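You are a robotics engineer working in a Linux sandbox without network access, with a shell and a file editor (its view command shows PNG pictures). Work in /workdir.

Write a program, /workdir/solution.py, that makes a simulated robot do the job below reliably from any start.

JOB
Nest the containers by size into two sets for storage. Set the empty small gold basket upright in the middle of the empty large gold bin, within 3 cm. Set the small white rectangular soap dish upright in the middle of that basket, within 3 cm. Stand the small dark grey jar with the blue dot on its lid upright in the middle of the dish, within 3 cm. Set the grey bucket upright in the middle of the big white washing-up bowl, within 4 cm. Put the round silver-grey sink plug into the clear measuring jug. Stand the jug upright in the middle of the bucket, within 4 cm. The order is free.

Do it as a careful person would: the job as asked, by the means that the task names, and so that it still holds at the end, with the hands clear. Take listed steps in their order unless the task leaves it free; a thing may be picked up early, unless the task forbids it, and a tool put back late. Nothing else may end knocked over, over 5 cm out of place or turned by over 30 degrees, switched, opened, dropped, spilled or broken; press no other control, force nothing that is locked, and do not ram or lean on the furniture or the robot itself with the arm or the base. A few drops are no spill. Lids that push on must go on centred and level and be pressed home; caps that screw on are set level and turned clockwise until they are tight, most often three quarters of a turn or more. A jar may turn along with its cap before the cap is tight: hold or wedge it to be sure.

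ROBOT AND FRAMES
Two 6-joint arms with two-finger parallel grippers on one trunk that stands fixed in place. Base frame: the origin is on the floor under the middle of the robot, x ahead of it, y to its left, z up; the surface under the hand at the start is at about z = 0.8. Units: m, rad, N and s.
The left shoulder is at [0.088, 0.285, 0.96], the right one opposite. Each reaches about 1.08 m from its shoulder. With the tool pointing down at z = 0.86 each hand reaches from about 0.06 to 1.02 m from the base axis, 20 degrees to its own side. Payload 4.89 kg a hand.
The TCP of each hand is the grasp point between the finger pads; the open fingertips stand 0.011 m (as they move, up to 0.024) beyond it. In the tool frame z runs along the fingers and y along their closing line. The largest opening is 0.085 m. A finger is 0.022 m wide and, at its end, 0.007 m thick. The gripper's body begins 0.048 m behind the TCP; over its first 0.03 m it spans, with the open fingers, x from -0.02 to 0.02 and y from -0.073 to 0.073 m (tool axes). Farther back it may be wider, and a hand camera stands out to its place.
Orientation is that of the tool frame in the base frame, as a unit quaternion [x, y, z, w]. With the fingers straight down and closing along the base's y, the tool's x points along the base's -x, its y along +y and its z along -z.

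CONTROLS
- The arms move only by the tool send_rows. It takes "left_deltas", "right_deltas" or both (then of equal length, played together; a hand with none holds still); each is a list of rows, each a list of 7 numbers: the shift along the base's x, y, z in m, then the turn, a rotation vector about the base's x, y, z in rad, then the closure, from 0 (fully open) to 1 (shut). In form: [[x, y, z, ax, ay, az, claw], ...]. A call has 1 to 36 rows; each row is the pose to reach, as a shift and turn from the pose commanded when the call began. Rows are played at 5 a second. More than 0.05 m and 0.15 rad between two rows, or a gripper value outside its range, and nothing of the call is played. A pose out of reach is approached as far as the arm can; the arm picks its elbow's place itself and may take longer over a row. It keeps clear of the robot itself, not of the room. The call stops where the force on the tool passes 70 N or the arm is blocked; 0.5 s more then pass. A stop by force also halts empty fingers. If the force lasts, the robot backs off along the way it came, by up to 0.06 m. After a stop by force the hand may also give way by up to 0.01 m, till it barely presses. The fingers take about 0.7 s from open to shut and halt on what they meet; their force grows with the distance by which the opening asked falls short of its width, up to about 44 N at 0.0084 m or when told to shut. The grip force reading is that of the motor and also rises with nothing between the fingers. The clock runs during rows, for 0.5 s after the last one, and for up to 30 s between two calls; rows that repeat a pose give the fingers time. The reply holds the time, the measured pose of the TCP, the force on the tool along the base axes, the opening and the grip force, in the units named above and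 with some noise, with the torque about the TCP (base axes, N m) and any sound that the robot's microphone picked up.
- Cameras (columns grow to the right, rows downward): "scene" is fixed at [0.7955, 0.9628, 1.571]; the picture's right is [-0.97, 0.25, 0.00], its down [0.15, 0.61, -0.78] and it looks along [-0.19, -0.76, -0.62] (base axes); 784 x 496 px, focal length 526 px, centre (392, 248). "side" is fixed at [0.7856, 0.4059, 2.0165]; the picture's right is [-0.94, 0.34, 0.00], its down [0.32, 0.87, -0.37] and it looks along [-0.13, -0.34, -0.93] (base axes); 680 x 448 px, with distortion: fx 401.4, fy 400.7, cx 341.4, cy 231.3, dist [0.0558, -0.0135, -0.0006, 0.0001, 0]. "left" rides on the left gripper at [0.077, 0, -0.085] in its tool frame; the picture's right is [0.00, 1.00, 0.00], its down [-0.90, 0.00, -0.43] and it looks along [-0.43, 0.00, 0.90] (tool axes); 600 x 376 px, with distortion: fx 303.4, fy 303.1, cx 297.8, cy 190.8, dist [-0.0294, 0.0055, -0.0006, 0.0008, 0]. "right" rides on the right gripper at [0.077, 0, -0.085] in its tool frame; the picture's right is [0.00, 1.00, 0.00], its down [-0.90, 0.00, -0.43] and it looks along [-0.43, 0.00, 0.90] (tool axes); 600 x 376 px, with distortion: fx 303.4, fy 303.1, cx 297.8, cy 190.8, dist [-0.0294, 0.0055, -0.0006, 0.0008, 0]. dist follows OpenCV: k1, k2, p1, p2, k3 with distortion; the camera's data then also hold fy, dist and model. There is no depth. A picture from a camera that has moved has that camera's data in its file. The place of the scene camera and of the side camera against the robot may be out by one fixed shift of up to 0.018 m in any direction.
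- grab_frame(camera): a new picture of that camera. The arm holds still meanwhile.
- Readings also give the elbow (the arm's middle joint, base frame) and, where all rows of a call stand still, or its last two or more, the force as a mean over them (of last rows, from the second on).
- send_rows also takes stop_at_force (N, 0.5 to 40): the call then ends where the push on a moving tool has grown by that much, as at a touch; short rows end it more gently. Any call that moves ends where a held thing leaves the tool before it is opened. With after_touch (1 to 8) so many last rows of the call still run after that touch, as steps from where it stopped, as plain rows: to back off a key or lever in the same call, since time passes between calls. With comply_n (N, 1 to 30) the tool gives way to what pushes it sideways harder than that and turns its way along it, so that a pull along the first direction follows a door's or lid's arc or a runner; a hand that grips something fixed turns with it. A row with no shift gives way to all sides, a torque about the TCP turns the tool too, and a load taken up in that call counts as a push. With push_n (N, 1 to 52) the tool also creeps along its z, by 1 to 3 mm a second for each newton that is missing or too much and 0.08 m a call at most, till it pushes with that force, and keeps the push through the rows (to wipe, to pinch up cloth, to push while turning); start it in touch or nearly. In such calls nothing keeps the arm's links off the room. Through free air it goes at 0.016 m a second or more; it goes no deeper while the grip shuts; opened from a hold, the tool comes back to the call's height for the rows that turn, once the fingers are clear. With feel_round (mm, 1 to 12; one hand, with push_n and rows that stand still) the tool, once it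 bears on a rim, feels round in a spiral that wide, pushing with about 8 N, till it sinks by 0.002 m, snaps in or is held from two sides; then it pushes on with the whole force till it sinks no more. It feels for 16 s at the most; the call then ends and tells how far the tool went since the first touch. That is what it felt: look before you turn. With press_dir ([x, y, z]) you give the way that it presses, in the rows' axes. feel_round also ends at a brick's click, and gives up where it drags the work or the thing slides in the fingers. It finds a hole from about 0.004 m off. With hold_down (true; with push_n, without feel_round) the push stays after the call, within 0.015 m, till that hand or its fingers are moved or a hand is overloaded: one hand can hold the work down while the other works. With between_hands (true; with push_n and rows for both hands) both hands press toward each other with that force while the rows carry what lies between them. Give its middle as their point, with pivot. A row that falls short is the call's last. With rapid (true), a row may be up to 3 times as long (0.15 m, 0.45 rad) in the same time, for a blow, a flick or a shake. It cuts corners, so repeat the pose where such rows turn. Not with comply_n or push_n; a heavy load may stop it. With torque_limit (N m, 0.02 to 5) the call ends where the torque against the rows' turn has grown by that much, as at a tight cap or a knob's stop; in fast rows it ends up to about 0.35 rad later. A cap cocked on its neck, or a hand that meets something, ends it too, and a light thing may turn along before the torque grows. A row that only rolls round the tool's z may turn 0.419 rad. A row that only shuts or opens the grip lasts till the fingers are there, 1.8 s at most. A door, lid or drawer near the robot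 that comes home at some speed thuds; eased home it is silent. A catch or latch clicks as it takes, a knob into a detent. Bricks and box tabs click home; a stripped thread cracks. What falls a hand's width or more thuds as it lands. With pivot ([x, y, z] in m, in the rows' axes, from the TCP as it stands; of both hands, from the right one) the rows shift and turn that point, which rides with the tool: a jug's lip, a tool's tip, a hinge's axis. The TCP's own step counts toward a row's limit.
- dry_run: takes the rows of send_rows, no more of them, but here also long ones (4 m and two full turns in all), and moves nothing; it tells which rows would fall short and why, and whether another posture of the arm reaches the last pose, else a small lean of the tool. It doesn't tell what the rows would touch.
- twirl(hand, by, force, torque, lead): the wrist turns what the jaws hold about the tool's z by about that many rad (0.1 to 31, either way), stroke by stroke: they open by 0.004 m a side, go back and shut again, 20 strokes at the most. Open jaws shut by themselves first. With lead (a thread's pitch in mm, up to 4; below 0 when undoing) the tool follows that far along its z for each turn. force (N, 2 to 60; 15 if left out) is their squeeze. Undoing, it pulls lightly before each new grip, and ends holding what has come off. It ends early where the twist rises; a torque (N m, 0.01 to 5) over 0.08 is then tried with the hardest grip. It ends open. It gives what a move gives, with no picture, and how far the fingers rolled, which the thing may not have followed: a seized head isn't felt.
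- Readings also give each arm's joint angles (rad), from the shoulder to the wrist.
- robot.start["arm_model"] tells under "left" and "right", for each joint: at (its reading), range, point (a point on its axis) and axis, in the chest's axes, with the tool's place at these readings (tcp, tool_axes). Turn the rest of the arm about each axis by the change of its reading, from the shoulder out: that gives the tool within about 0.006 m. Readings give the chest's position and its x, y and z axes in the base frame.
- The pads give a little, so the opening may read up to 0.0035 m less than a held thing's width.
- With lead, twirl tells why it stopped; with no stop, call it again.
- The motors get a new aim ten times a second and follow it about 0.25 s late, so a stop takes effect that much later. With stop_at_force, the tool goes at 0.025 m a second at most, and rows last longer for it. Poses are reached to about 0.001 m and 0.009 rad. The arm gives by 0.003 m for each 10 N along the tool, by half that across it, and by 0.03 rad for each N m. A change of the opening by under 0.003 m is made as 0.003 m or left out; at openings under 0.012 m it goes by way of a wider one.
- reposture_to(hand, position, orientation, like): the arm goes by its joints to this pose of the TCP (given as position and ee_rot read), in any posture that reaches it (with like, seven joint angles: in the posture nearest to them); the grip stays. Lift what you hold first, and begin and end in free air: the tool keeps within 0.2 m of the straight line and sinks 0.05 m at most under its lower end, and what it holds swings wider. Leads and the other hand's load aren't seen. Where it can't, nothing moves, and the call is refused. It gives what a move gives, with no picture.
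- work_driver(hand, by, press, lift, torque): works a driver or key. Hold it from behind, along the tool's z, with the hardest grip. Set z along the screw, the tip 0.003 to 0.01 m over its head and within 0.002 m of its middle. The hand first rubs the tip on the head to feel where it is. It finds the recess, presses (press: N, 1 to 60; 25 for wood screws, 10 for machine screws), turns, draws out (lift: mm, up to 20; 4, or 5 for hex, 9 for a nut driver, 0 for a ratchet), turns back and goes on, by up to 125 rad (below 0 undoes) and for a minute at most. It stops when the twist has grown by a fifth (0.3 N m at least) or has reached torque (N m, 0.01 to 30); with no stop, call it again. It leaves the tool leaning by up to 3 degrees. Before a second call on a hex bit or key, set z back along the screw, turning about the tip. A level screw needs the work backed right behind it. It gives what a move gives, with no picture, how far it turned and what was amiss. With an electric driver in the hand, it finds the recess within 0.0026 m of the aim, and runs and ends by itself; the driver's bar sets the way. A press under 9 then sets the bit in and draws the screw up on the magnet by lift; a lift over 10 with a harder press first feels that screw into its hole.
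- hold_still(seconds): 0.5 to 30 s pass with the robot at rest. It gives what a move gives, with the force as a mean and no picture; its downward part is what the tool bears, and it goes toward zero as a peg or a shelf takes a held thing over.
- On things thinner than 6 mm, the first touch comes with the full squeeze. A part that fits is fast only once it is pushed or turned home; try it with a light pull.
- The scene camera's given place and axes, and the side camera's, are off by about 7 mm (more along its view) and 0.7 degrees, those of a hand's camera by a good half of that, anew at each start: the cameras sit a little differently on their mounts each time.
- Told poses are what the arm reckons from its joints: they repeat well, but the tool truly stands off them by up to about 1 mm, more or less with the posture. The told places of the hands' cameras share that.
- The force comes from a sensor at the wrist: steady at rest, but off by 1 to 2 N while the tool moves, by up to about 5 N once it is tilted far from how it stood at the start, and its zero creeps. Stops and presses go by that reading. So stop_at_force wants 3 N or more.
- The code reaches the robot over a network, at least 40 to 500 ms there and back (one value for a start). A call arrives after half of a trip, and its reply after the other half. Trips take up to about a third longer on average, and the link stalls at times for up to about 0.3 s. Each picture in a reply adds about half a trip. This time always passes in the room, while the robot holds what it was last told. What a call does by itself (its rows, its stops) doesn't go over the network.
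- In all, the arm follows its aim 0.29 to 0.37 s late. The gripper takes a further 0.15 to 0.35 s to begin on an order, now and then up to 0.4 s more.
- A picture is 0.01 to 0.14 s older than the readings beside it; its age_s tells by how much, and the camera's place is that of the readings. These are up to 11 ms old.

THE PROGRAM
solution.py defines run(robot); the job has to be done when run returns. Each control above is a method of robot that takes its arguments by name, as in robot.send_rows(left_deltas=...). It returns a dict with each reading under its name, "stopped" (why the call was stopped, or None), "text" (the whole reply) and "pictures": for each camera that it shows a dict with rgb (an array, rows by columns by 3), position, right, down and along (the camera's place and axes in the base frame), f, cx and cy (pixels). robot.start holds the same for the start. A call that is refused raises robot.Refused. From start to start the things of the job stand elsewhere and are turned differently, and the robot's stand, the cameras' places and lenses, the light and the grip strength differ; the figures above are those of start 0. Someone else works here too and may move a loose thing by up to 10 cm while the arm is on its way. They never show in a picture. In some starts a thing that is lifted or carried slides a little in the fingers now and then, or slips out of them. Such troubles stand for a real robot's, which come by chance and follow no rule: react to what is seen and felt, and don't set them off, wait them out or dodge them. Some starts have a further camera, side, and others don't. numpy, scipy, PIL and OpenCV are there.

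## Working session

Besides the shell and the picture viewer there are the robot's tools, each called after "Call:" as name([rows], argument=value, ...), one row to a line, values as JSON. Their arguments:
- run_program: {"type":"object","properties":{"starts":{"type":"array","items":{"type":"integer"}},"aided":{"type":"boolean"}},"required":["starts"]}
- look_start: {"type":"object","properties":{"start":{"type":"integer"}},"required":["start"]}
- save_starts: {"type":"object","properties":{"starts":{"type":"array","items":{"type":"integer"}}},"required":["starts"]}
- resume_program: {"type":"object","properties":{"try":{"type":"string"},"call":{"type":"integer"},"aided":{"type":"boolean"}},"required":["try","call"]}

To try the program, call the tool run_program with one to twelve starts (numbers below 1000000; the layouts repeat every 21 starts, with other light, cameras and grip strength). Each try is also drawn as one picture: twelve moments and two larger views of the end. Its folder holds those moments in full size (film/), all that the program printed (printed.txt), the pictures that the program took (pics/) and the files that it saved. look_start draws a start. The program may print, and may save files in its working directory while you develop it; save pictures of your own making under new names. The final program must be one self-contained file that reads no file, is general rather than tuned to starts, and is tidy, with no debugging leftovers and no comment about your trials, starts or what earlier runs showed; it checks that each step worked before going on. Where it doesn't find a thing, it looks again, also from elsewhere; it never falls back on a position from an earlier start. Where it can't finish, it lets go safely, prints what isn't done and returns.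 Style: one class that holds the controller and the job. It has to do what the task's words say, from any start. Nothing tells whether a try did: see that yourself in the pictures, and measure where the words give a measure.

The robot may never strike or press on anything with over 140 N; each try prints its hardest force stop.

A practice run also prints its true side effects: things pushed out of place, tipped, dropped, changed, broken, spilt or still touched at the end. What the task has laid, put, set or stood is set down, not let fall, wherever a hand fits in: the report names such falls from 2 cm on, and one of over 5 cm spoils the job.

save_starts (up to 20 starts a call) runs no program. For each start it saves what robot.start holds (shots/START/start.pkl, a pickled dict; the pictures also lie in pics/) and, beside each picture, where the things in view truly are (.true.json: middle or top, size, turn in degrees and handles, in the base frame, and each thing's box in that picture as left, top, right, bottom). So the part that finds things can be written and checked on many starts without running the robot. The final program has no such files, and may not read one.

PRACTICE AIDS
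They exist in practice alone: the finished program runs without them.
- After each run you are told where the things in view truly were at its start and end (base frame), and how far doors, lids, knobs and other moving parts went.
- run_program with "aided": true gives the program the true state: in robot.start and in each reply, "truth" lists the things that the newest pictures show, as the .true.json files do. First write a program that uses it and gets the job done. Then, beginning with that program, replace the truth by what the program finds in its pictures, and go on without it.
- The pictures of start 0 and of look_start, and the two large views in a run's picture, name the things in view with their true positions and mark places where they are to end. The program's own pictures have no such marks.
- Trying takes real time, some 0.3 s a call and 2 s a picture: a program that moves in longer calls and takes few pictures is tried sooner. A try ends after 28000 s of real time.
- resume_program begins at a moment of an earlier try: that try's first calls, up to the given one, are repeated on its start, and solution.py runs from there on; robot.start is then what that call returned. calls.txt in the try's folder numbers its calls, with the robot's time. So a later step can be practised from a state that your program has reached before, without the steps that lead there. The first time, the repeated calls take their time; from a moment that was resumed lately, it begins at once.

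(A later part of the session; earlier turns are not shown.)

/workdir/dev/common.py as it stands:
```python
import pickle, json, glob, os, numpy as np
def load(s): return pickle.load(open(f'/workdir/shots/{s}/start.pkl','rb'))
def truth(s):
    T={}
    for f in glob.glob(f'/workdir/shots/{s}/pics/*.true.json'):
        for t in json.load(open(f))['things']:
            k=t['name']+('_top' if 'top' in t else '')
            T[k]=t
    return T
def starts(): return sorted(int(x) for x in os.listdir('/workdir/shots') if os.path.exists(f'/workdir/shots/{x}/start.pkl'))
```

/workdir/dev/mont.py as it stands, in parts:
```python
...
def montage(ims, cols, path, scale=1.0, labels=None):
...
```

View /workdir/view/a.png

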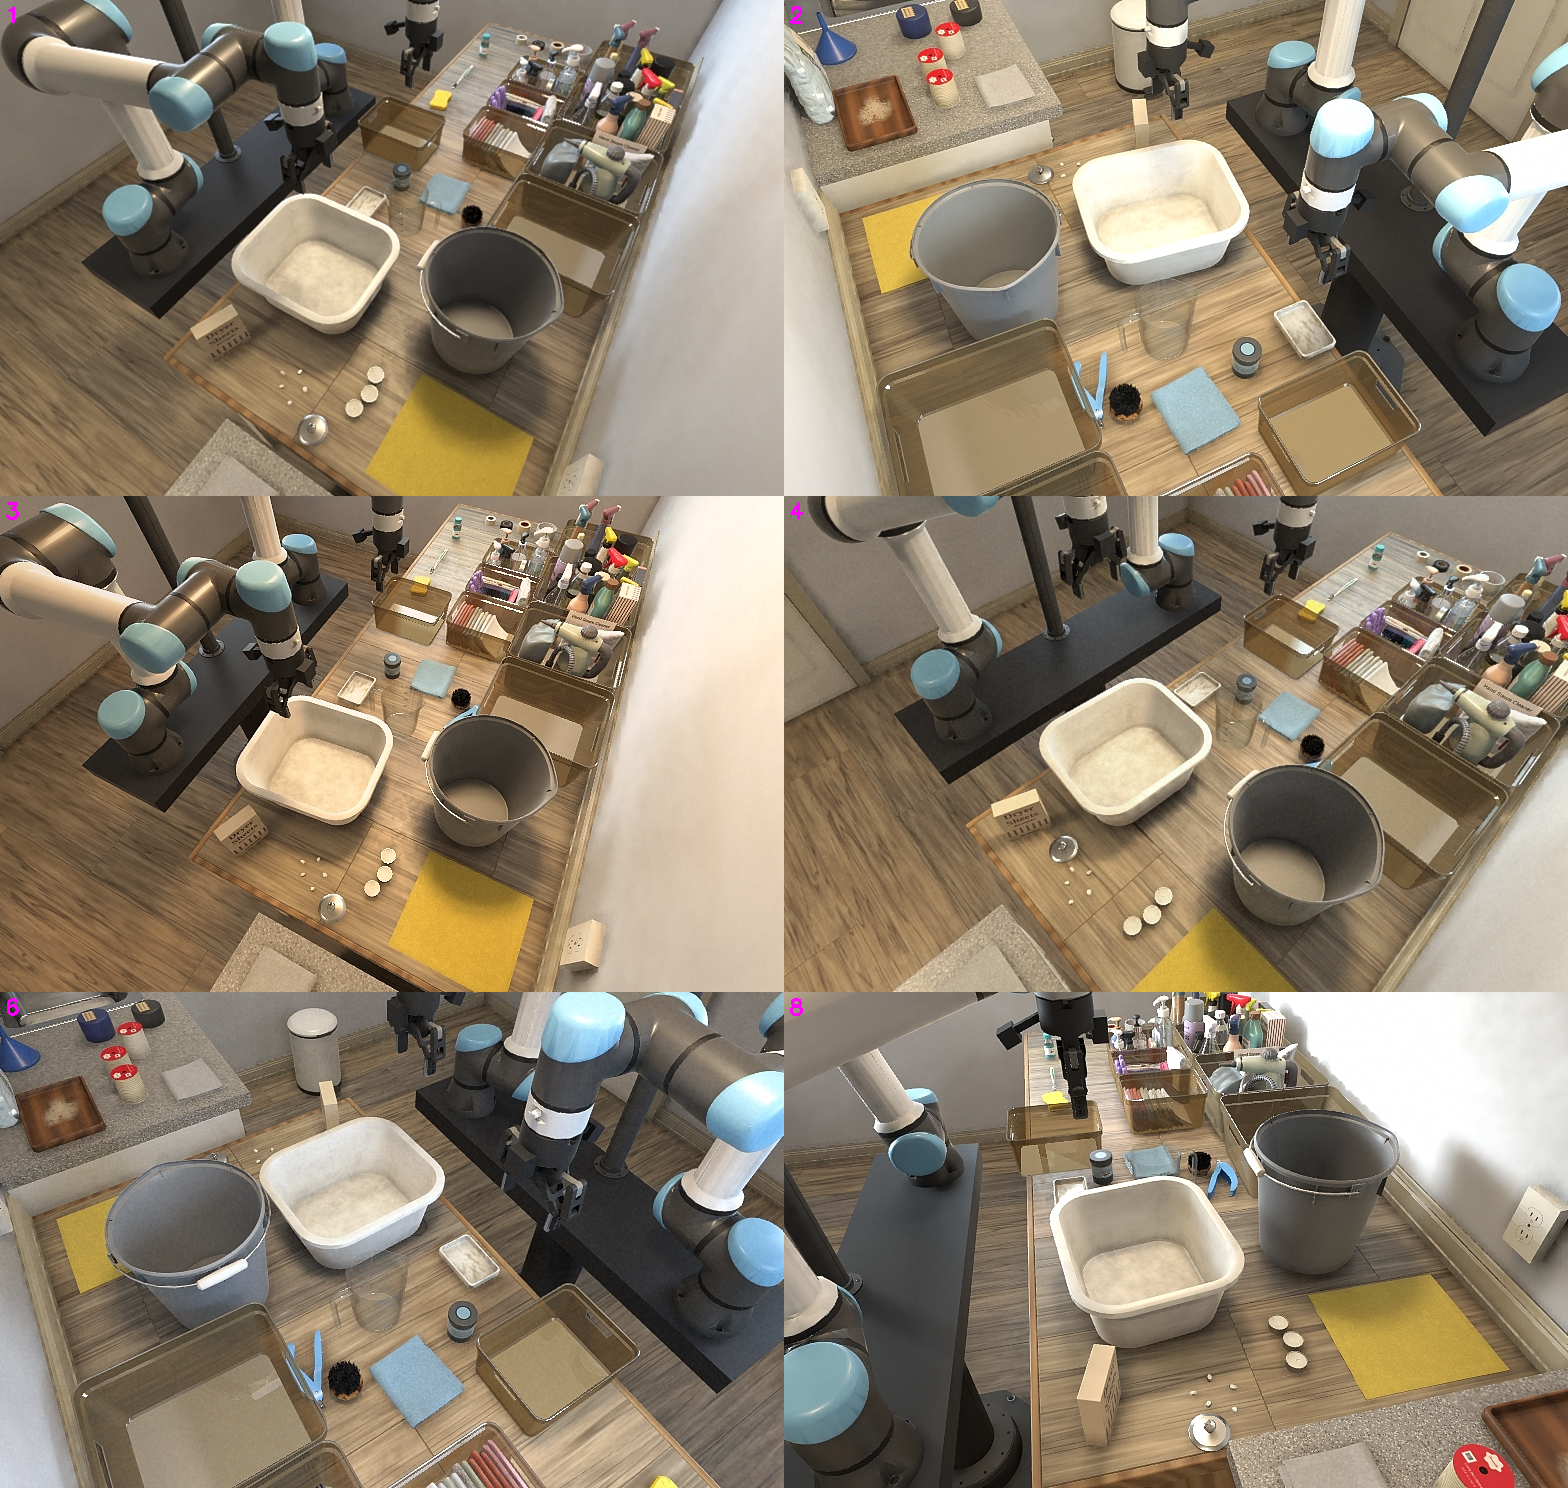

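View /workdir/view/b.png

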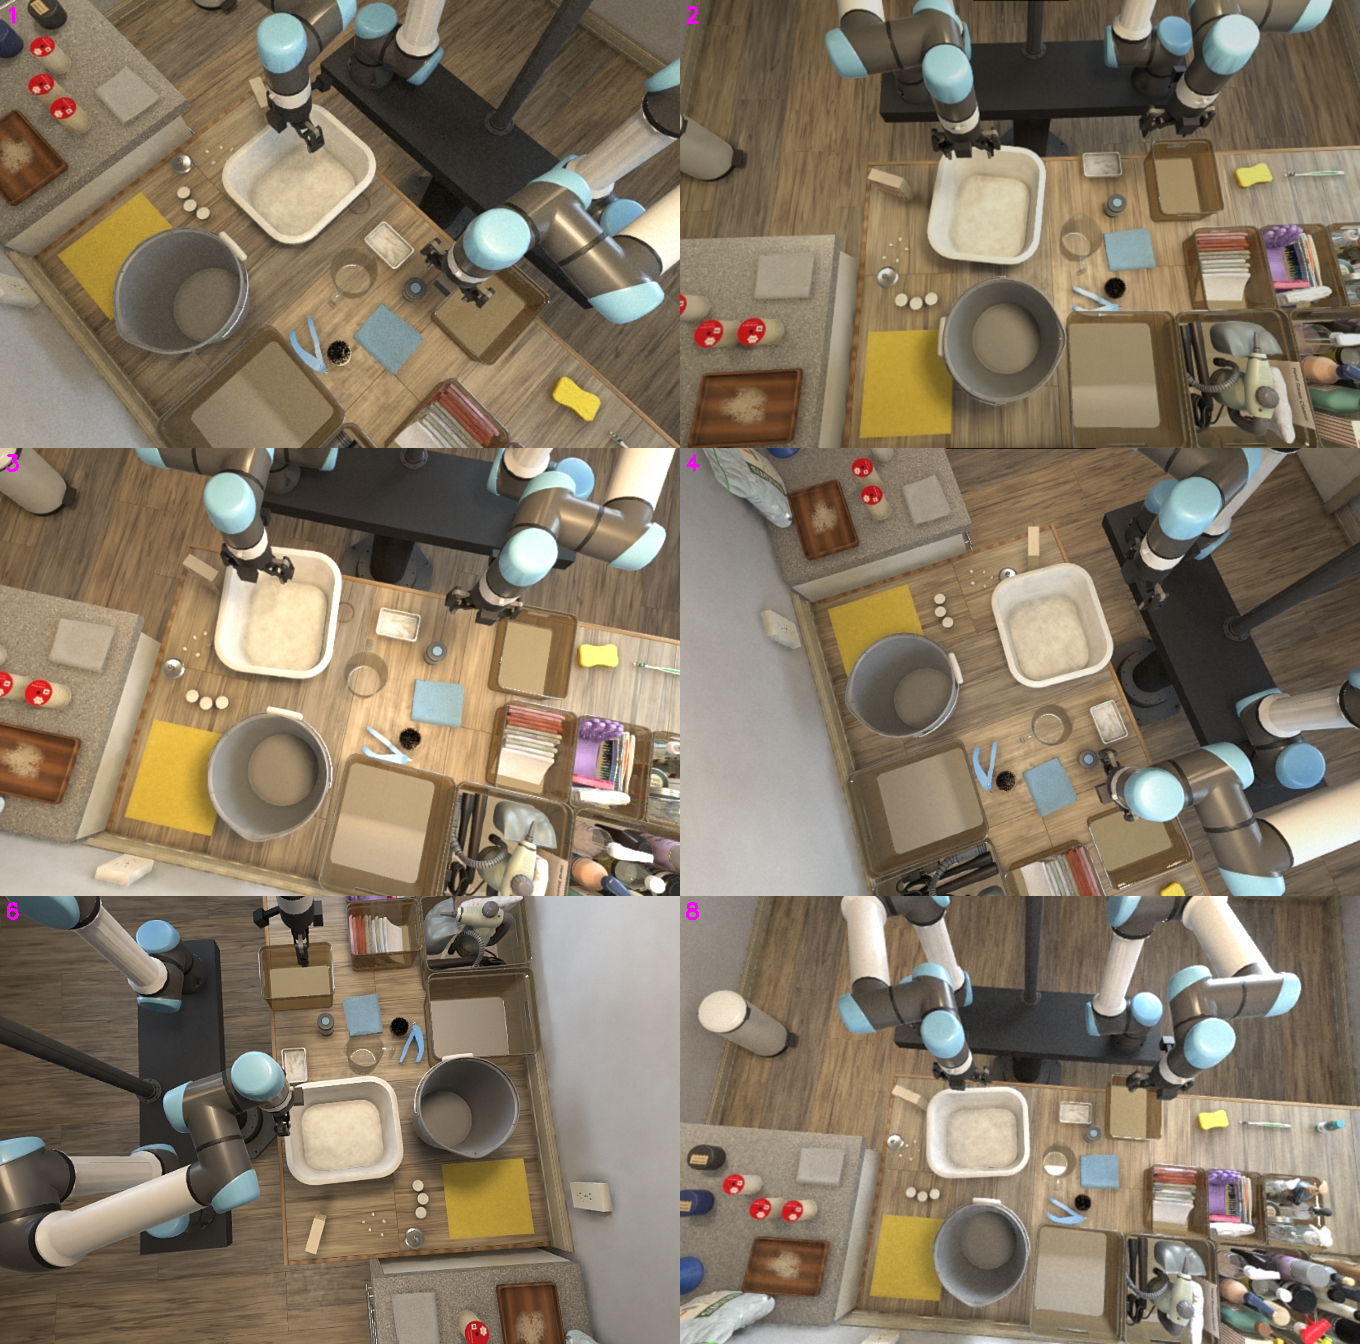

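```bash
cd /workdir; cat > dev/base.py <<'E'
import time, pickle
import numpy as np
from scipy.spatial.transform import Rotation as Rot

def tool_rot(yaw=0.0, lean=0.0):
    """fingers down; yaw about z; lean>0 tips the fingers towards the yaw heading (camera behind)"""
    return Rot.from_euler('z', yaw) * Rot.from_euler('y', -lean) * Rot.from_quat([0, 1, 0, 0])

class Base:
    def __init__(s, robot):
        s.r = robot; s.last = robot.start
        s.p = {h: np.array(robot.start[h + '_position']) for h in ('left', 'right')}
        s.R = {h: Rot.from_quat(robot.start[h + '_ee_rot']) for h in ('left', 'right')}
        s.c = {h: 0.0 if robot.start[h + '_width'] > 0.08 else 1.0 for h in ('left', 'right')}
        s.shots = []
    def rows(s, h, p, R, c, step, turn):
        d = np.array(p) - s.p[h]; rv = (R * s.R[h].inv()).as_rotvec()
        n = int(max(1, np.ceil(np.linalg.norm(d) / step), np.ceil(np.linalg.norm(rv) / turn)))
        return d, rv, n
    def go(s, h, p=None, R=None, c=None, step=0.045, turn=0.14, hold=0, **kw):
        p = s.p[h] if p is None else np.array(p, float); R = s.R[h] if R is None else R; c = s.c[h] if c is None else c
        d, rv, n = s.rows(h, p, R, c, step, turn)
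        if n + hold > 36:
            s.go(h, s.p[h] + d / 2, Rot.from_rotvec(rv / 2) * s.R[h], c, step, turn, **kw)
            if s.last['stopped']: return s.last
            return s.go(h, p, R, c, step, turn, hold, **kw)
        rows = [list(d * k / n) + list(rv * k / n) + [c] for k in list(range(1, n + 1)) + [n] * hold]
        o = s.r.send_rows(**{h + '_deltas': [[float(x) for x in r] for r in rows]}, **kw); s.last = o
        s.c[h] = c
        err = np.linalg.norm(np.array(o[h + '_position']) - p)
        if o['stopped'] or err > 0.01:
            s.p[h] = np.array(o[h + '_position']); s.R[h] = Rot.from_quat(o[h + '_ee_rot'])
        else:
            s.p[h] = p; s.R[h] = R
        print(h, 't', o['time_s'], 'to', np.round(p, 3), 'at', o[h + '_position'], 'F', o[h + '_ft_force'], 'M', o[h + '_moment'], 'w', o[h + '_width'], o[h + '_grasp_force'], 'stop', o['stopped'], list(o['pictures']))
        return o
    def shot(s, cam, tag=''):
        o = s.r.grab_frame(camera=cam)
        pic = dict(o['pictures'][cam]); pic['tag'] = tag; pic['cam'] = cam; pic['truth'] = o.get('truth')
        for k in o:
            if k.startswith(('left', 'right')): pic['r_' + k] = o[k]
        s.shots.append(pic); return pic
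    def dump(s, name='shots.pkl'):
        pickle.dump(s.shots, open(name, 'wb'))
E
cat dev/base.py > solution.py; cat >> solution.py <<'E'

def run(robot):
    b = Base(robot)
    print([a for a in dir(robot) if not a.startswith('_')])
    o = b.go('left', [0.45, 0.42, 1.2], tool_rot(0, -0.2), hold=1)
    print(o['text']); print(o.keys())
    b.shot('left')
    o = robot.grab_frame(camera='scene'); print(o['text']); print(o.keys())
    b.go('left', [0.8, 0.2, 1.25], tool_rot(0, 0), hold=1); b.shot('left')
    b.go('left', [0.9, 0.2, 1.2], tool_rot(0, 0.4), hold=1); b.shot('left')
    b.go('left', [0.6, 0.15, 1.1], tool_rot(0, 0), hold=1); b.shot('left')
    b.go('left', [0.45, 0.15, 0.95], tool_rot(0, 0.5), hold=1); b.shot('left')
    b.go('left', [0.45, 0.42, 1.2], tool_rot(0, 0), hold=1)
    b.go('right', [0.75, -0.15, 1.25], tool_rot(0, 0), hold=1); b.shot('right')
    b.go('right', [0.7, -0.48, 1.2], tool_rot(0, 0), hold=1); b.shot('right')
    b.go('right', [0.77, -0.487, 0.87], tool_rot(0, 0), hold=1); b.shot('right')
    b.go('right', [0.77, -0.487, 1.2], tool_rot(0, 0), hold=1)
    print(robot.dry_run(right_deltas=[[0.3,0,0,0,0,0,0]])['text'])
    b.go('right', [0.5, -0.2, 1.2], tool_rot(0, 0), hold=1)
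    b.go('right', [0.5, -0.1, 1.15], tool_rot(np.pi/2, 1.0), hold=1)
    b.go('left', [0.5, 0.15, 1.15], tool_rot(0, 0), 1.0, hold=4); b.shot('right')
    b.go('left', [0.5, 0.15, 1.15], tool_rot(-np.pi/2, 0), 1.0, hold=1); b.shot('right')
    b.go('left', [0.5, 0.15, 1.15], tool_rot(-np.pi/2, 0), 0.0, hold=4); b.shot('right')
    b.dump()
E
```

```text
(no output)
```

Call:
run_program(starts=[0], aided=true)

```text
start 0: the program ran to its end; ended at 39 s after 28 calls; force stops 1, the hardest at 70 N; side effects: none; picture: runs/003_start0/film.png
truly, at the start (base frame, m): tape basket middle [0.467, 0.532, 0.859], turned -90.0 degrees; party goods bin top [1.05, 0.23, 0.803], turned -91.0 degrees; soap dish middle [0.381, 0.178, 0.81], turned -90.0 degrees; tape basket top [0.467, 0.532, 0.803], turned -90.0 degrees; cleaning putty jar middle [0.55, 0.28, 0.835], turned -90.0 degrees; soap dish top [0.381, 0.178, 0.805], turned -90.0 degrees; bucket middle [0.97, -0.08, 0.932], turned -90.0 degrees; basin top [0.565, -0.184, 0.804], turned 179.0 degrees; plug middle [0.786, -0.487, 0.813], turned 134.0 degrees; measuring jug middle [0.685, 0.15, 0.872], turned 0.0 degrees; bucket top [0.97, -0.08, 0.804], turned -90.0 degrees; cleaning putty jar lid middle [0.55, 0.28, 0.869], turned -90.0 degrees; washing up bowl middle [0.565, -0.184, 0.875], turned 179.0 degrees; bucket handle middle [0.837, -0.08, 1.038], turned to 93.0 degrees (shut 93.0, open -93.0); cleaning rag middle [0.684, 0.321, 0.805], its own corners [[0.62, 0.388, 0.801], [0.619, 0.385, 0.803], [0.616, 0.383, 0.805], [0.625, 0.389, 0.808]], 27% lying open; cleaning rag middle [0.67, 0.576, 0.836], its own corners [[0.7, 0.649, 0.806], [0.696, 0.646, 0.805], [0.692, 0.646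, 0.804], [0.682, 0.649, 0.804]], 11% lying open
truly, at the end (base frame, m): tape basket middle [0.467, 0.532, 0.859], turned -90.0 degrees; party goods bin top [1.05, 0.23, 0.803], turned -91.0 degrees; soap dish middle [0.381, 0.178, 0.81], turned -90.0 degrees; tape basket top [0.467, 0.532, 0.803], turned -90.0 degrees; cleaning putty jar middle [0.55, 0.28, 0.835], turned -90.0 degrees; soap dish top [0.381, 0.178, 0.805], turned -90.0 degrees; bucket middle [0.97, -0.08, 0.932], turned -90.0 degrees; basin top [0.565, -0.184, 0.804], turned 179.0 degrees; plug middle [0.786, -0.487, 0.813], turned 134.0 degrees; measuring jug middle [0.685, 0.15, 0.872], turned 0.0 degrees; bucket top [0.97, -0.08, 0.804], turned -90.0 degrees; washing up bowl middle [0.565, -0.184, 0.875], turned 179.0 degrees; cleaning putty jar lid middle [0.55, 0.28, 0.869], turned -90.0 degrees; bucket handle middle [0.837, -0.08, 1.038], turned to 93.0 degrees (shut 93.0, open -93.0); cleaning rag middle [0.684, 0.321, 0.805], its own corners [[0.62, 0.388, 0.801], [0.619, 0.385, 0.803], [0.616, 0.383, 0.805], [0.625, 0.389, 0.808]], 27% lying open; empty sheet box middle [0.47, -0.42, 0.865], turned -110.0 degrees
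truly, parts that move: bucket handle turns from 93 (shut) to -93 (open) degrees: 93 at the start, 93 to 93 on the way, 93 at the end; staple remover handle turns from 0 (shut) to 16 (open) degrees: -0 at the start, -0 to -0 on the way, -0 at the end
oment', 'left_width', 'left_grasp_force', 'left_joint angles', 'left_elbow', 'right_position', 'right_ee_rot', 'right_ft_force', 'right_moment', 'right_width', 'right_grasp_force', 'right_joint angles', 'right_elbow', "left joints allow a turn about the tool's z of", 'chest position', 'chest axes', 'truth', 'pictures'])
taken
dict_keys(['stopped', 'text', 'taken', 'truth', 'pictures'])
left t 4.6 to [0.8  0.2  1.25] at [0.7649, 0.2215, 1.2442] F [-0.4, 0.2, -0.1] M [-0.03, -0.05, 0.01] w 0.0853 0.2 stop None []
left t 6.4 to [0.9 0.2 1.2] at [0.8997, 0.2004, 1.1999] F [1.2, -0.8, 0.9] M [0.09, 0.22, 0.05] w 0.0853 0.2 stop None []
left t 9.0 to [0.6  0.15 1.1 ] at [0.5996, 0.15, 1.1005] F [0.3, 0.1, 0.0] M [0.0, 0.06, -0.01] w 0.0853 0.1 stop None []
left t 11.0 to [0.45 0.15 0.95] at [0.4499, 0.1508, 0.9503] F [1.1, -1.0, 1.4] M [0.16, 0.23, 0.1] w 0.0853 0.1 stop None []
left t 13.8 to [0.45 0.42 1.2 ] at [0.4493, 0.4198, 1.1997] F [-0.4, -0.2, 0.1] M [0.04, -0.04, 0.0] w 0.0853 0.1 stop None []
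right t 16.2 to [ 0.75 -0.15  1.25] at [0.7438, -0.15, 1.2479] F [0.1, 0.0, 0.3] M [0.01, 0.03, 0.0] w 0.0853 0.0 stop None []
right t 18.9 to [ 0.7  -0.48  1.2 ] at [0.6939, -0.48, 1.1983] F [-0.2, 0.2, 0.1] M [-0.04, -0.01, -0.01] w 0.0853 0.2 stop None []
right t 21.5 to [ 0.77  -0.487  0.87 ] at [0.7621, -0.4857, 0.8713] F [0.1, 0.5, 0.7] M [-0.05, 0.01, 0.0] w 0.0853 0.1 stop stopped in row 9 (right hand): the force on the tool passed its limit at 70 N (the readings are from after the stop); the commanded pose is now the measured one []
right t 24.1 to [ 0.77  -0.487  1.2  ] at [0.77, -0.4873, 1.201] F [0.2, 0.1, -0.5] M [-0.01, 0.04, 0.0] w 0.0853 0.1 stop None []
right hand would fall short: row 1 (row 1: joint 3 at its end (1 is at the shoulder); short by 0.241 m and 0.0 rad; no clear posture reaches the last pose from here)
right t 26.9 to [ 0.5 -0.2  1.2] at [0.5001, -0.2002, 1.2007] F [-0.2, 0.1, -0.4] M [-0.02, -0.03, 0.01] w 0.0853 0.1 stop None []
right t 30.4 to [ 0.5  -0.1   1.15] at [0.5006, -0.1009, 1.1506] F [-0.5, 0.5, 0.1] M [0.08, -0.11, -0.09] w 0.0853 0.1 stop None []
left t 33.3 to [0.5  0.15 1.15] at [0.5, 0.1498, 1.1499] F [-0.2, 0.4, 0.0] M [-0.07, -0.02, 0.0] w 0.0 35.5 stop None []
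left t 36.7 to [0.5  0.15 1.15] at [0.5001, 0.1496, 1.1498] F [-0.1, 0.3, -0.3] M [-0.04, -0.02, 0.03] w 0.0 35.5 stop None []
left t 39.3 to [0.5  0.15 1.15] at [0.5003, 0.1502, 1.1498] F [-0.3, -0.2, -0.1] M [0.04, -0.06, 0.01] w 0.0853 0.1 stop None []
```

```bash
cd /workdir; ls runs/003_start0 runs/003_start0/*/ | head -80; head -c 3000 runs/003_start0/printed.txt; cat runs/003_start0/calls.txt | cut -c1-200 | head -30
```

```text
runs/003_start0:
calls.txt
film
film.png
pics
printed.txt
shots.pkl
solution.py

runs/003_start0/film/:
00_0s.png
01_2s.png
02_2s.png
03_9s.png
04_16s.png
05_22s.png
06_22s.png
07_27s.png
08_33s.png
09_39s.png
10_39s.png
11_39s.png

runs/003_start0/pics/:
000_left.json
000_left.png
000_right.json
000_right.png
000_scene.json
000_scene.png
000_side.json
000_side.png
002_left.json
002_left.png
003_scene.json
003_scene.png
005_left.json
005_left.png
007_left.json
007_left.png
010_left.json
010_left.png
012_left.json
012_left.png
016_right.json
016_right.png
018_right.json
018_right.png
021_right.json
021_right.png
029_right.json
029_right.png
031_right.json
031_right.png
034_right.json
034_right.png
['Refused', 'start']
left t 1.3 to [0.45 0.42 1.2 ] at [0.45, 0.4197, 1.2003] F [0.0, 0.2, -0.6] M [0.0, 0.0, 0.0] w 0.0853 0.0 stop None []
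time_s: 1.3
left_position: [0.45, 0.4197, 1.2003]
left_ee_rot: [0.001, 0.995, -0.002, -0.098]
left_ft_force: [0.0, 0.2, -0.6]
left_moment: [0.0, 0.0, 0.0]
left_width: 0.0853
left_grasp_force: 0.0
left_joint angles: [-0.312, -0.157, 0.0, 1.531, 1.185, 1.628, -0.309]
left_elbow: [-0.0011, 0.3931, 1.3799]
right_position: [0.4632, -0.1039, 1.1802]
right_ee_rot: [-0.003, 1.0, -0.001, 0.001]
right_ft_force: [0.0, 0.0, 0.1]
right_moment: [0.01, 0.0, 0.0]
right_width: 0.0853
right_grasp_force: 0.0
right_joint angles: [0.401, 0.009, 0.0, 1.466, 1.477, 1.573, 0.396]
right_elbow: [0.061, -0.4122, 1.3852]
left joints allow a turn about the tool's z of: [2.618, -3.316]
chest position: [0.0, 0.0, 0.9601]
chest axes: [[1.0, 0.0, 0.0], [0.0, 1.0, 0.0], [0.0, 0.0, 1.0]]
dict_keys(['stopped', 'text', 'time_s', 'left_position', 'left_ee_rot', 'left_ft_force', 'left_moment', 'left_width', 'left_grasp_force', 'left_joint angles', 'left_elbow', 'right_position', 'right_ee_rot', 'right_ft_force', 'right_moment', 'right_width', 'right_grasp_force', 'right_joint angles', 'right_elbow', "left joints allow a turn about the tool's z of", 'chest position', 'chest axes', 'truth', 'pictures'])
taken
dict_keys(['stopped', 'text', 'taken', 'truth', 'pictures'])
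left t 4.6 to [0.8  0.2  1.25] at [0.7649, 0.2215, 1.2442] F [-0.4, 0.2, -0.1] M [-0.03, -0.05, 0.01] w 0.0853 0.2 stop None []
left t 6.4 to [0.9 0.2 1.2] at [0.8997, 0.2004, 1.1999] F [1.2, -0.8, 0.9] M [0.09, 0.22, 0.05] w 0.0853 0.2 stop None []
left t 9.0 to [0.6  0.15 1.1 ] at [0.5996, 0.15, 1.1005] F [0.3, 0.1, 0.0] M [0.0, 0.06, -0.01] w 0.0853 0.1 stop None []
left t 11.0 to [0.45 0.15 0.95] at [0.4499, 0.1508, 0.9503] F [1.1, -1.0, 1.4] M [0.16, 0.23, 0.1] w 0.0853 0.1 stop None []
left t 13.8 to [0.45 0.42 1.2 ] at [0.4493, 0.4198, 1.1997] F [-0.4, -0.2, 0.1] M [0.04, -0.04, 0.0] w 0.0853 0.1 stop None []
right t 16.2 to [ 0.75 -0.15  1.25] at [0.7438, -0.15, 1.2479] F [0.1, 0.0, 0.3] M [0.01, 0.03, 0.0] w 0.0853 0.0 stop None []
right t 18.9 to [ 0.7  -0.48  1.2 ] at [0.6939, -0.48, 1.1983] F [-0.2, 0.2, 0.1] M [-0.04, -0.01, -0.01] w 0.0853 0.2 stop None []
right t 21.5 to [ 0.77  -0.487  0.87 ] at [0.7621, -0.4857, 0.8713] F [0.1, 0.5, 0.7] M [-0.05, 0.01, 0.0] w 0.0853 0.1 stop stopped in row 9 (right hand): the force on the tool passed its limit at 70 N (the readings are from after the stop); the commanded pose is now the measured one []
right t 24.1 to [ 0.77  -0.487  1.2  ] at [0.77, -0.4873, 1.201] F [0.2, 0.1, -0.5] M [-0.01, 0.04, 0.0] w 0.0853 0.1 stop None []
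right hand would fall short: row 1 (row 1: joint 3 at its end (1 is at the shoulder); short by 0.241 m and 0.0 rad; no clear posture reaches the last pose from here)
right t 26.9 to [ 0.5 -0.2  1.2] at [0.5001, -0.2002, 1.2007] F [-0.2, 0.1, -0.4] M [-0.02, -0.03, 0.01] w 0.0853 0.1 stop None []
right t 301 1.3 s send_rows
2 1.4 s grab_frame
3 1.5 s grab_frame
4 4.6 s send_rows
5 4.6 s grab_frame
6 6.4 s send_rows
7 6.4 s grab_frame
8 9.0 s send_rows
9 9.0 s grab_frame
10 11.0 s send_rows
11 11.0 s grab_frame
12 13.8 s send_rows
13 16.2 s send_rows
14 16.2 s grab_frame
15 18.9 s send_rows
16 18.9 s grab_frame
17 21.5 s send_rows
18 21.6 s grab_frame
19 24.1 s send_rows
20 24.2 s dry_run
21 26.9 s send_rows
22 30.4 s send_rows
23 33.3 s send_rows
24 33.3 s grab_frame
25 36.7 s send_rows
26 36.7 s grab_frame
27 39.3 s send_rows
28 39.4 s grab_frame
```

View /workdir/runs/003_start0/film.png

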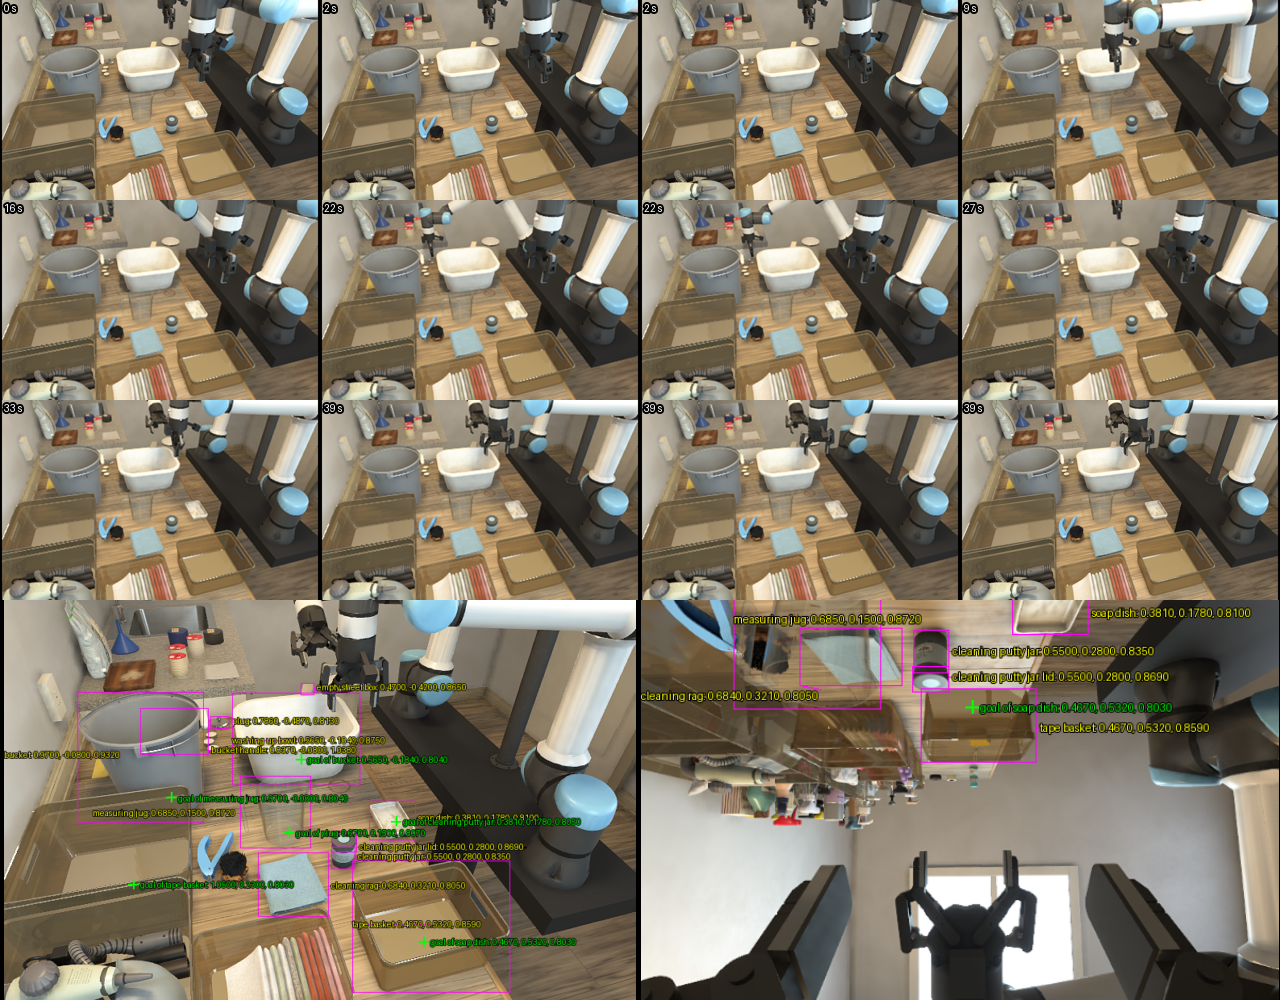

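```bash
cd /workdir/dev; python3 -c "
from common import *; from mont import *
S=pickle.load(open('../runs/003_start0/shots.pkl','rb'))
montage([s['rgb'] for s in S],3,'../view/a.png',labels=list(range(len(S))))
for s in S: print(s['position'],s['along'],s['age_s'])
"
```

```text
[0.3908 0.4196 1.2979] [ 0.2451 -0.0039 -0.9695] 0.03
[0.6889 0.221  1.3297] [ 4.166e-01  5.000e-04 -9.090e-01] 0.03
[0.7954 0.2    1.2483] [ 0.7466 -0.0016 -0.6652] 0.027
[0.5227 0.1498 1.1842] [ 0.4307 -0.0016 -0.9025] 0.021
[0.3415 0.1506 0.9873] [ 0.8119 -0.0029 -0.5838] 0.051
[ 0.6671 -0.1488  1.3328] [ 0.4335 -0.002  -0.9012] 0.05
[ 0.617  -0.4787  1.2836] [ 0.4315 -0.0029 -0.9021] 0.021
[ 0.6862 -0.4846  0.9574] [ 0.4245 -0.0017 -0.9054] 0.023
[ 0.5003 -0.2126  1.1319] [ 0.0042  0.9922 -0.124 ] 0.049
[ 0.5003 -0.2126  1.1319] [ 0.0043  0.9923 -0.124 ] 0.042
[ 0.5003 -0.2126  1.1319] [ 0.0042  0.9923 -0.124 ] 0.024
```

View /workdir/view/a.png

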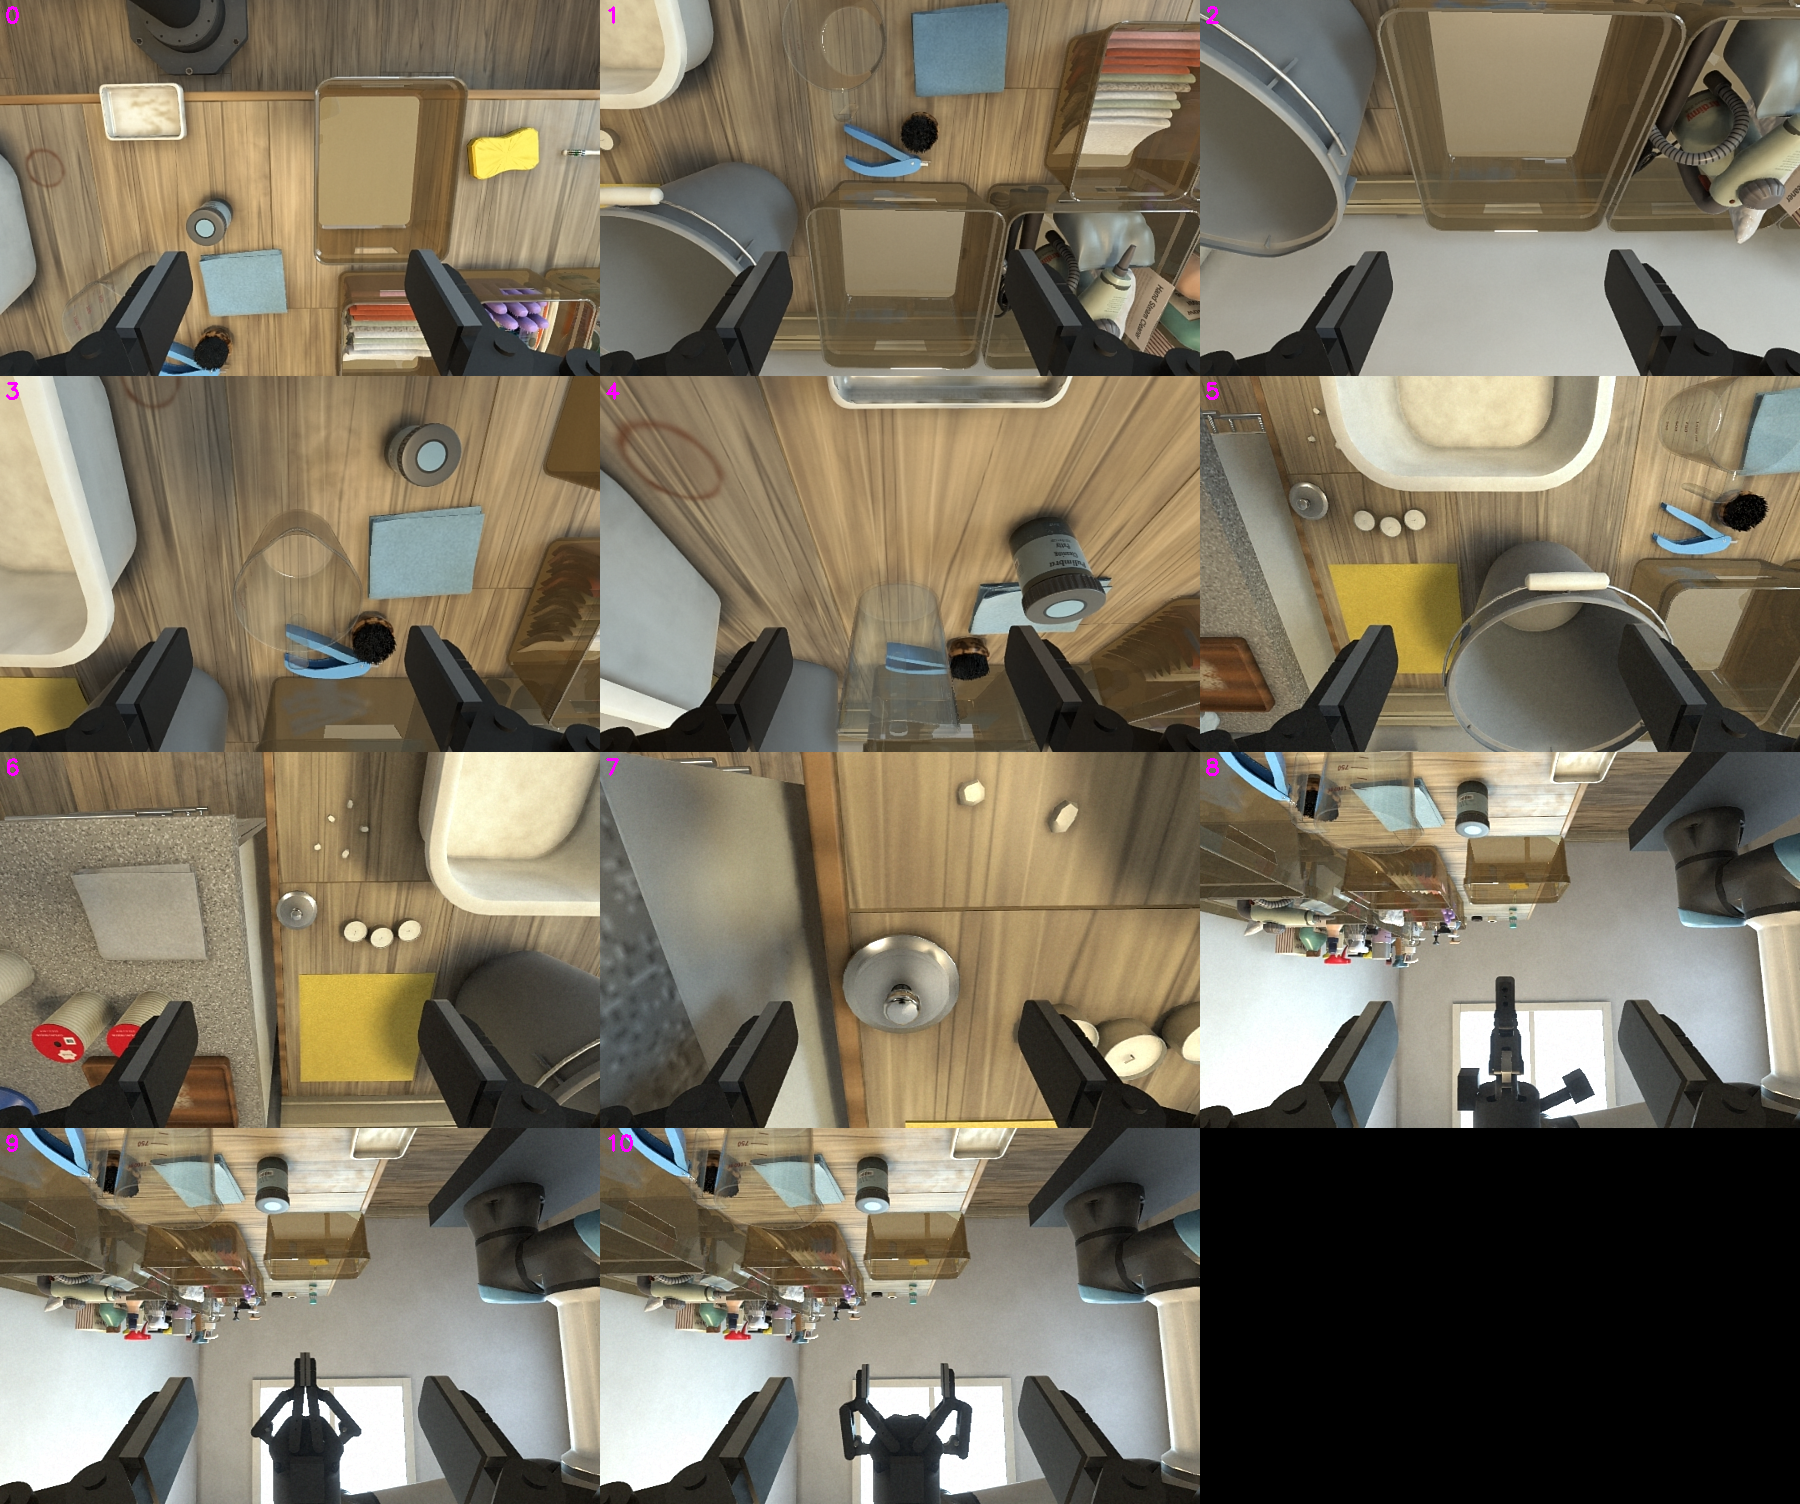

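```bash
cd /workdir/dev; cat > geo.py <<'E'
import numpy as np, cv2
def proj(p, X):
    X=np.asarray(X,float)-p['position']
    z=X@p['along']; x=X@p['right']/z; y=X@p['down']/z
    if 'dist' in p:
        k1,k2,p1,p2,k3=p['dist']; r2=x*x+y*y; g=1+r2*(k1+r2*(k2+r2*k3))
        x,y=x*g+2*p1*x*y+p2*(r2+2*x*x), y*g+p1*(r2+2*y*y)+2*p2*x*y
    return np.stack([p['cx']+p['f']*x,p['cy']+p.get('fy',p['f'])*y],-1)
def ray(p,uv):
    K=np.array([[p['f'],0,p['cx']],[0,p.get('fy',p['f']),p['cy']],[0,0,1]])
    xy=cv2.undistortPoints(np.array(uv,float).reshape(-1,1,2),K,np.array(p.get('dist',np.zeros(5)),float)).reshape(-1,2)
    return xy[:,:1]*p['right']+xy[:,1:]*p['down']+p['along']
def onplane(p,uv,z,ax=2):
    r=ray(p,uv); return p['position']+r*((z-p['position'][ax])/r[:,ax])[:,None]
def tri(obs):
    A=np.zeros((3,3));b=np.zeros(3)
    for p,uv in obs:
        r=ray(p,uv)[0]; r/=np.linalg.norm(r); M=np.eye(3)-np.outer(r,r); A+=M; b+=M@p['position']
    return np.linalg.solve(A,b)
def ortho(p,x0,x1,y0,y1,z,res=0.001):
    xs=np.arange(x0,x1,res); ys=np.arange(y0,y1,res)
    G=np.stack([*np.meshgrid(xs,ys,indexing='ij'),np.full((len(xs),len(ys)),z)],-1)
    uv=proj(p,G).astype(np.float32)
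    return cv2.remap(p['rgb'],uv[...,0],uv[...,1],cv2.INTER_CUBIC)
E
python3 -c "
from common import *; from mont import *; from geo import *
S=pickle.load(open('../runs/003_start0/shots.pkl','rb'))
ims=[]
for s in S[8:]:
    xs=np.arange(0.38,0.62,0.0004); zs=np.arange(1.31,1.11,-0.0004)
    X,Z=np.meshgrid(xs,zs); uv=proj(s,np.stack([X,X*0+0.15,Z],-1)).astype(np.float32)
    im=cv2.remap(s['rgb'],uv[...,0],uv[...,1],cv2.INTER_CUBIC); im=(255*(im/255)**0.5).astype(np.uint8)
    for k in range(-12,13,2): cv2.line(im,(int((0.12+k/100)/0.0004),0),(int((0.12+k/100)/0.0004),600),(255,0,0) if k%10 else (0,0,255),1)
    for k in range(-2,16,2): cv2.line(im,(0,int((0.16-k/100)/0.0004)),(600,int((0.16-k/100)/0.0004)),(255,0,0) if k%10 else (0,0,255),1)
    ims.append(im)
montage(ims,3,'../view/a.png')
print('counter corner',tri([(S[6],(237,64)),(S[5],(40,56))]))
for z in (.88,.9,.92): print(z,onplane(S[6],[(237,64),(265,300)],z),onplane(S[7],[(5,20),(160,320)],z), onplane(S[5],[(15,56),(115,260)],z))
print('bin far rim slot',tri([(S[1],(304,368)),(S[2],(316,231))]))
print('bin near rim corner',tri([(S[1],(215,209)),(S[2],(185,12))]),tri([(S[1],(400,214)),(S[2],(478,20))]))
"
```

```text
counter corner [ 0.65844385 -0.57082332  0.79930297]
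0.88 [[ 0.6361058  -0.55457621  0.88      ]
 [ 1.02712331 -0.53959065  0.88      ]] [[ 0.67918508 -0.55156192  0.88      ]
 [ 0.7734324  -0.534238    0.88      ]] [[ 0.67482208 -0.54434392  0.88      ]
 [ 1.02906088 -0.49572884  0.88      ]]
0.9 [[ 0.63515903 -0.55081624  0.9       ]
 [ 1.00680005 -0.53657328  0.9       ]] [[ 0.68099772 -0.53425909  0.9       ]
 [ 0.75089173 -0.52141164  0.9       ]] [[ 0.674481   -0.5268729   0.9       ]
 [ 1.0130732  -0.48040513  0.9       ]]
0.92 [[ 0.63421226 -0.54705627  0.92      ]
 [ 0.98647679 -0.5335559   0.92      ]] [[ 0.68281036 -0.51695627  0.92      ]
 [ 0.72835105 -0.50858529  0.92      ]] [[ 0.67413992 -0.50940187  0.92      ]
 [ 0.99708553 -0.46508142  0.92      ]]
bin far rim slot [1.29732809 0.23517816 0.90742986]
bin near rim corner [0.88263377 0.10707698 0.96839745] [0.89605841 0.36480481 0.95263276]
```

View /workdir/view/a.png

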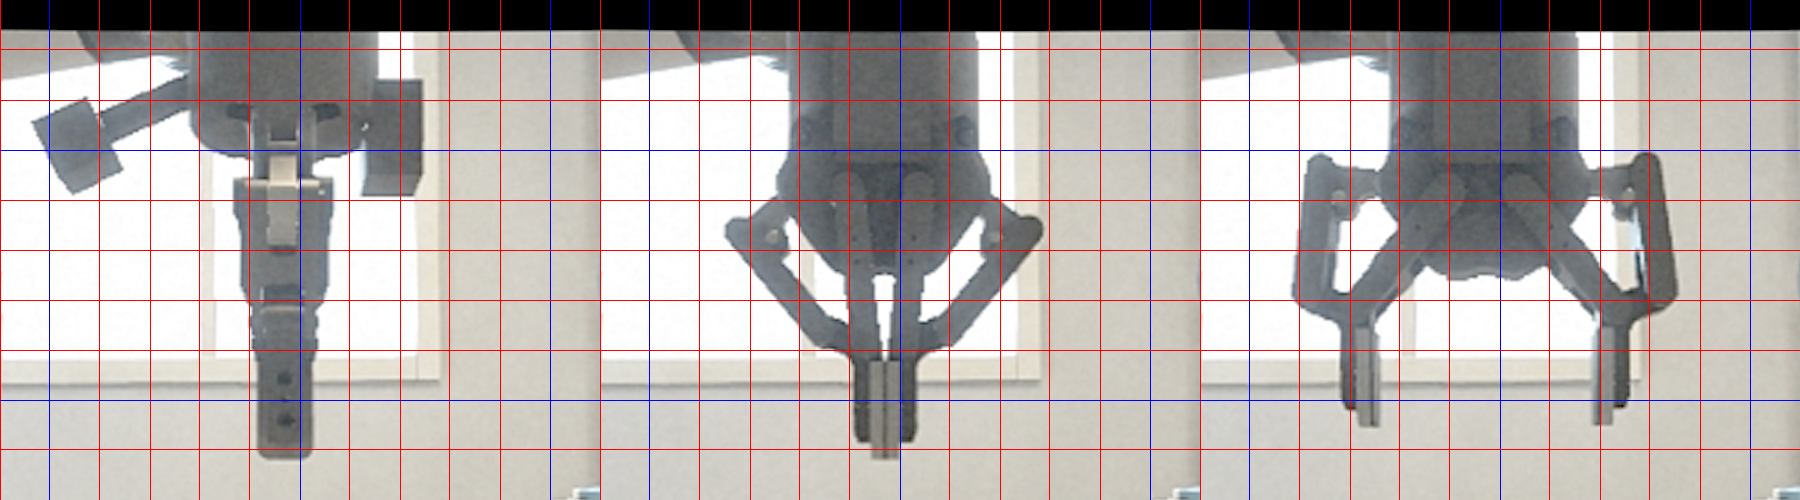

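```bash
cd /workdir; cat dev/base.py > solution.py; cat >> solution.py <<'E'

def run(robot):
    b = Base(robot)
    def v(h, p, yaw, lean, tag=''):
        b.go(h, p, tool_rot(yaw, lean), hold=2); b.shot(h, tag)
    b.go('right', [0.45, -0.4, 1.25], tool_rot(0, 0))
    v('left', [0.45, 0.42, 1.2], 0, -0.35)
    v('left', [0.45, 0.53, 1.02], 0, -0.3)
    v('left', [0.45, 0.50, 1.05], -1.57, 0.0)
    v('left', [0.45, 0.25, 1.05], -1.57, -0.3)
    v('left', [0.42, 0.18, 0.93], 0, -0.3)
    v('left', [0.50, 0.15, 0.96], 0.8, 0.2)
    v('left', [0.67, 0.15, 1.05], 0, -0.35)
    v('left', [0.67, 0.30, 1.05], -1.57, 0.1)
    v('left', [0.67, 0.38, 0.98], -1.57, 0.6)
    v('left', [0.7, 0.3, 1.25], 0, 0.0)
    v('left', [0.85, 0.25, 1.18], 0, 0.2)
    v('left', [0.80, 0.40, 1.22], -1.0, 0.2)
    v('left', [0.80, 0.25, 1.2], -2.0, 0.0)
    b.go('left', [0.9, 0.25, 1.2], Rot.from_euler('y', -0.5) * tool_rot(-2.8, 0), hold=2); b.shot('left')
    b.go('left', [0.97, 0.25, 1.1], Rot.from_euler('y', -0.6) * tool_rot(-2.8, 0), hold=2); b.shot('left')
    b.go('left', [0.7, 0.3, 1.2], tool_rot(-1.5, 0))
    b.go('left', [0.45, 0.45, 1.25], tool_rot(0, 0))
    v('right', [0.55, -0.3, 1.25], 0, -0.3)
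    v('right', [0.55, -0.35, 1.15], 1.2, 0.0)
    v('right', [0.7, -0.45, 1.1], 0, 0.0)
    v('right', [0.76, -0.44, 0.95], -1.57, 0.0)
    v('right', [0.76, -0.40, 0.90], -1.57, 0.5)
    v('right', [0.7, -0.3, 1.2], 0.5, 0.2)
    v('right', [0.8, -0.15, 1.2], 0.3, 0.2)
    b.go('right', [0.9, -0.15, 1.18], Rot.from_euler('z', 0.3) * Rot.from_euler('y', -0.5) * tool_rot(2.6, 0), hold=2); b.shot('right')
    b.go('right', [0.7, -0.3, 1.2], tool_rot(1.5, 0))
    v('right', [0.8, -0.38, 1.1], 1.0, 0.7)
    b.dump()
E
```

```text
(no output)
```

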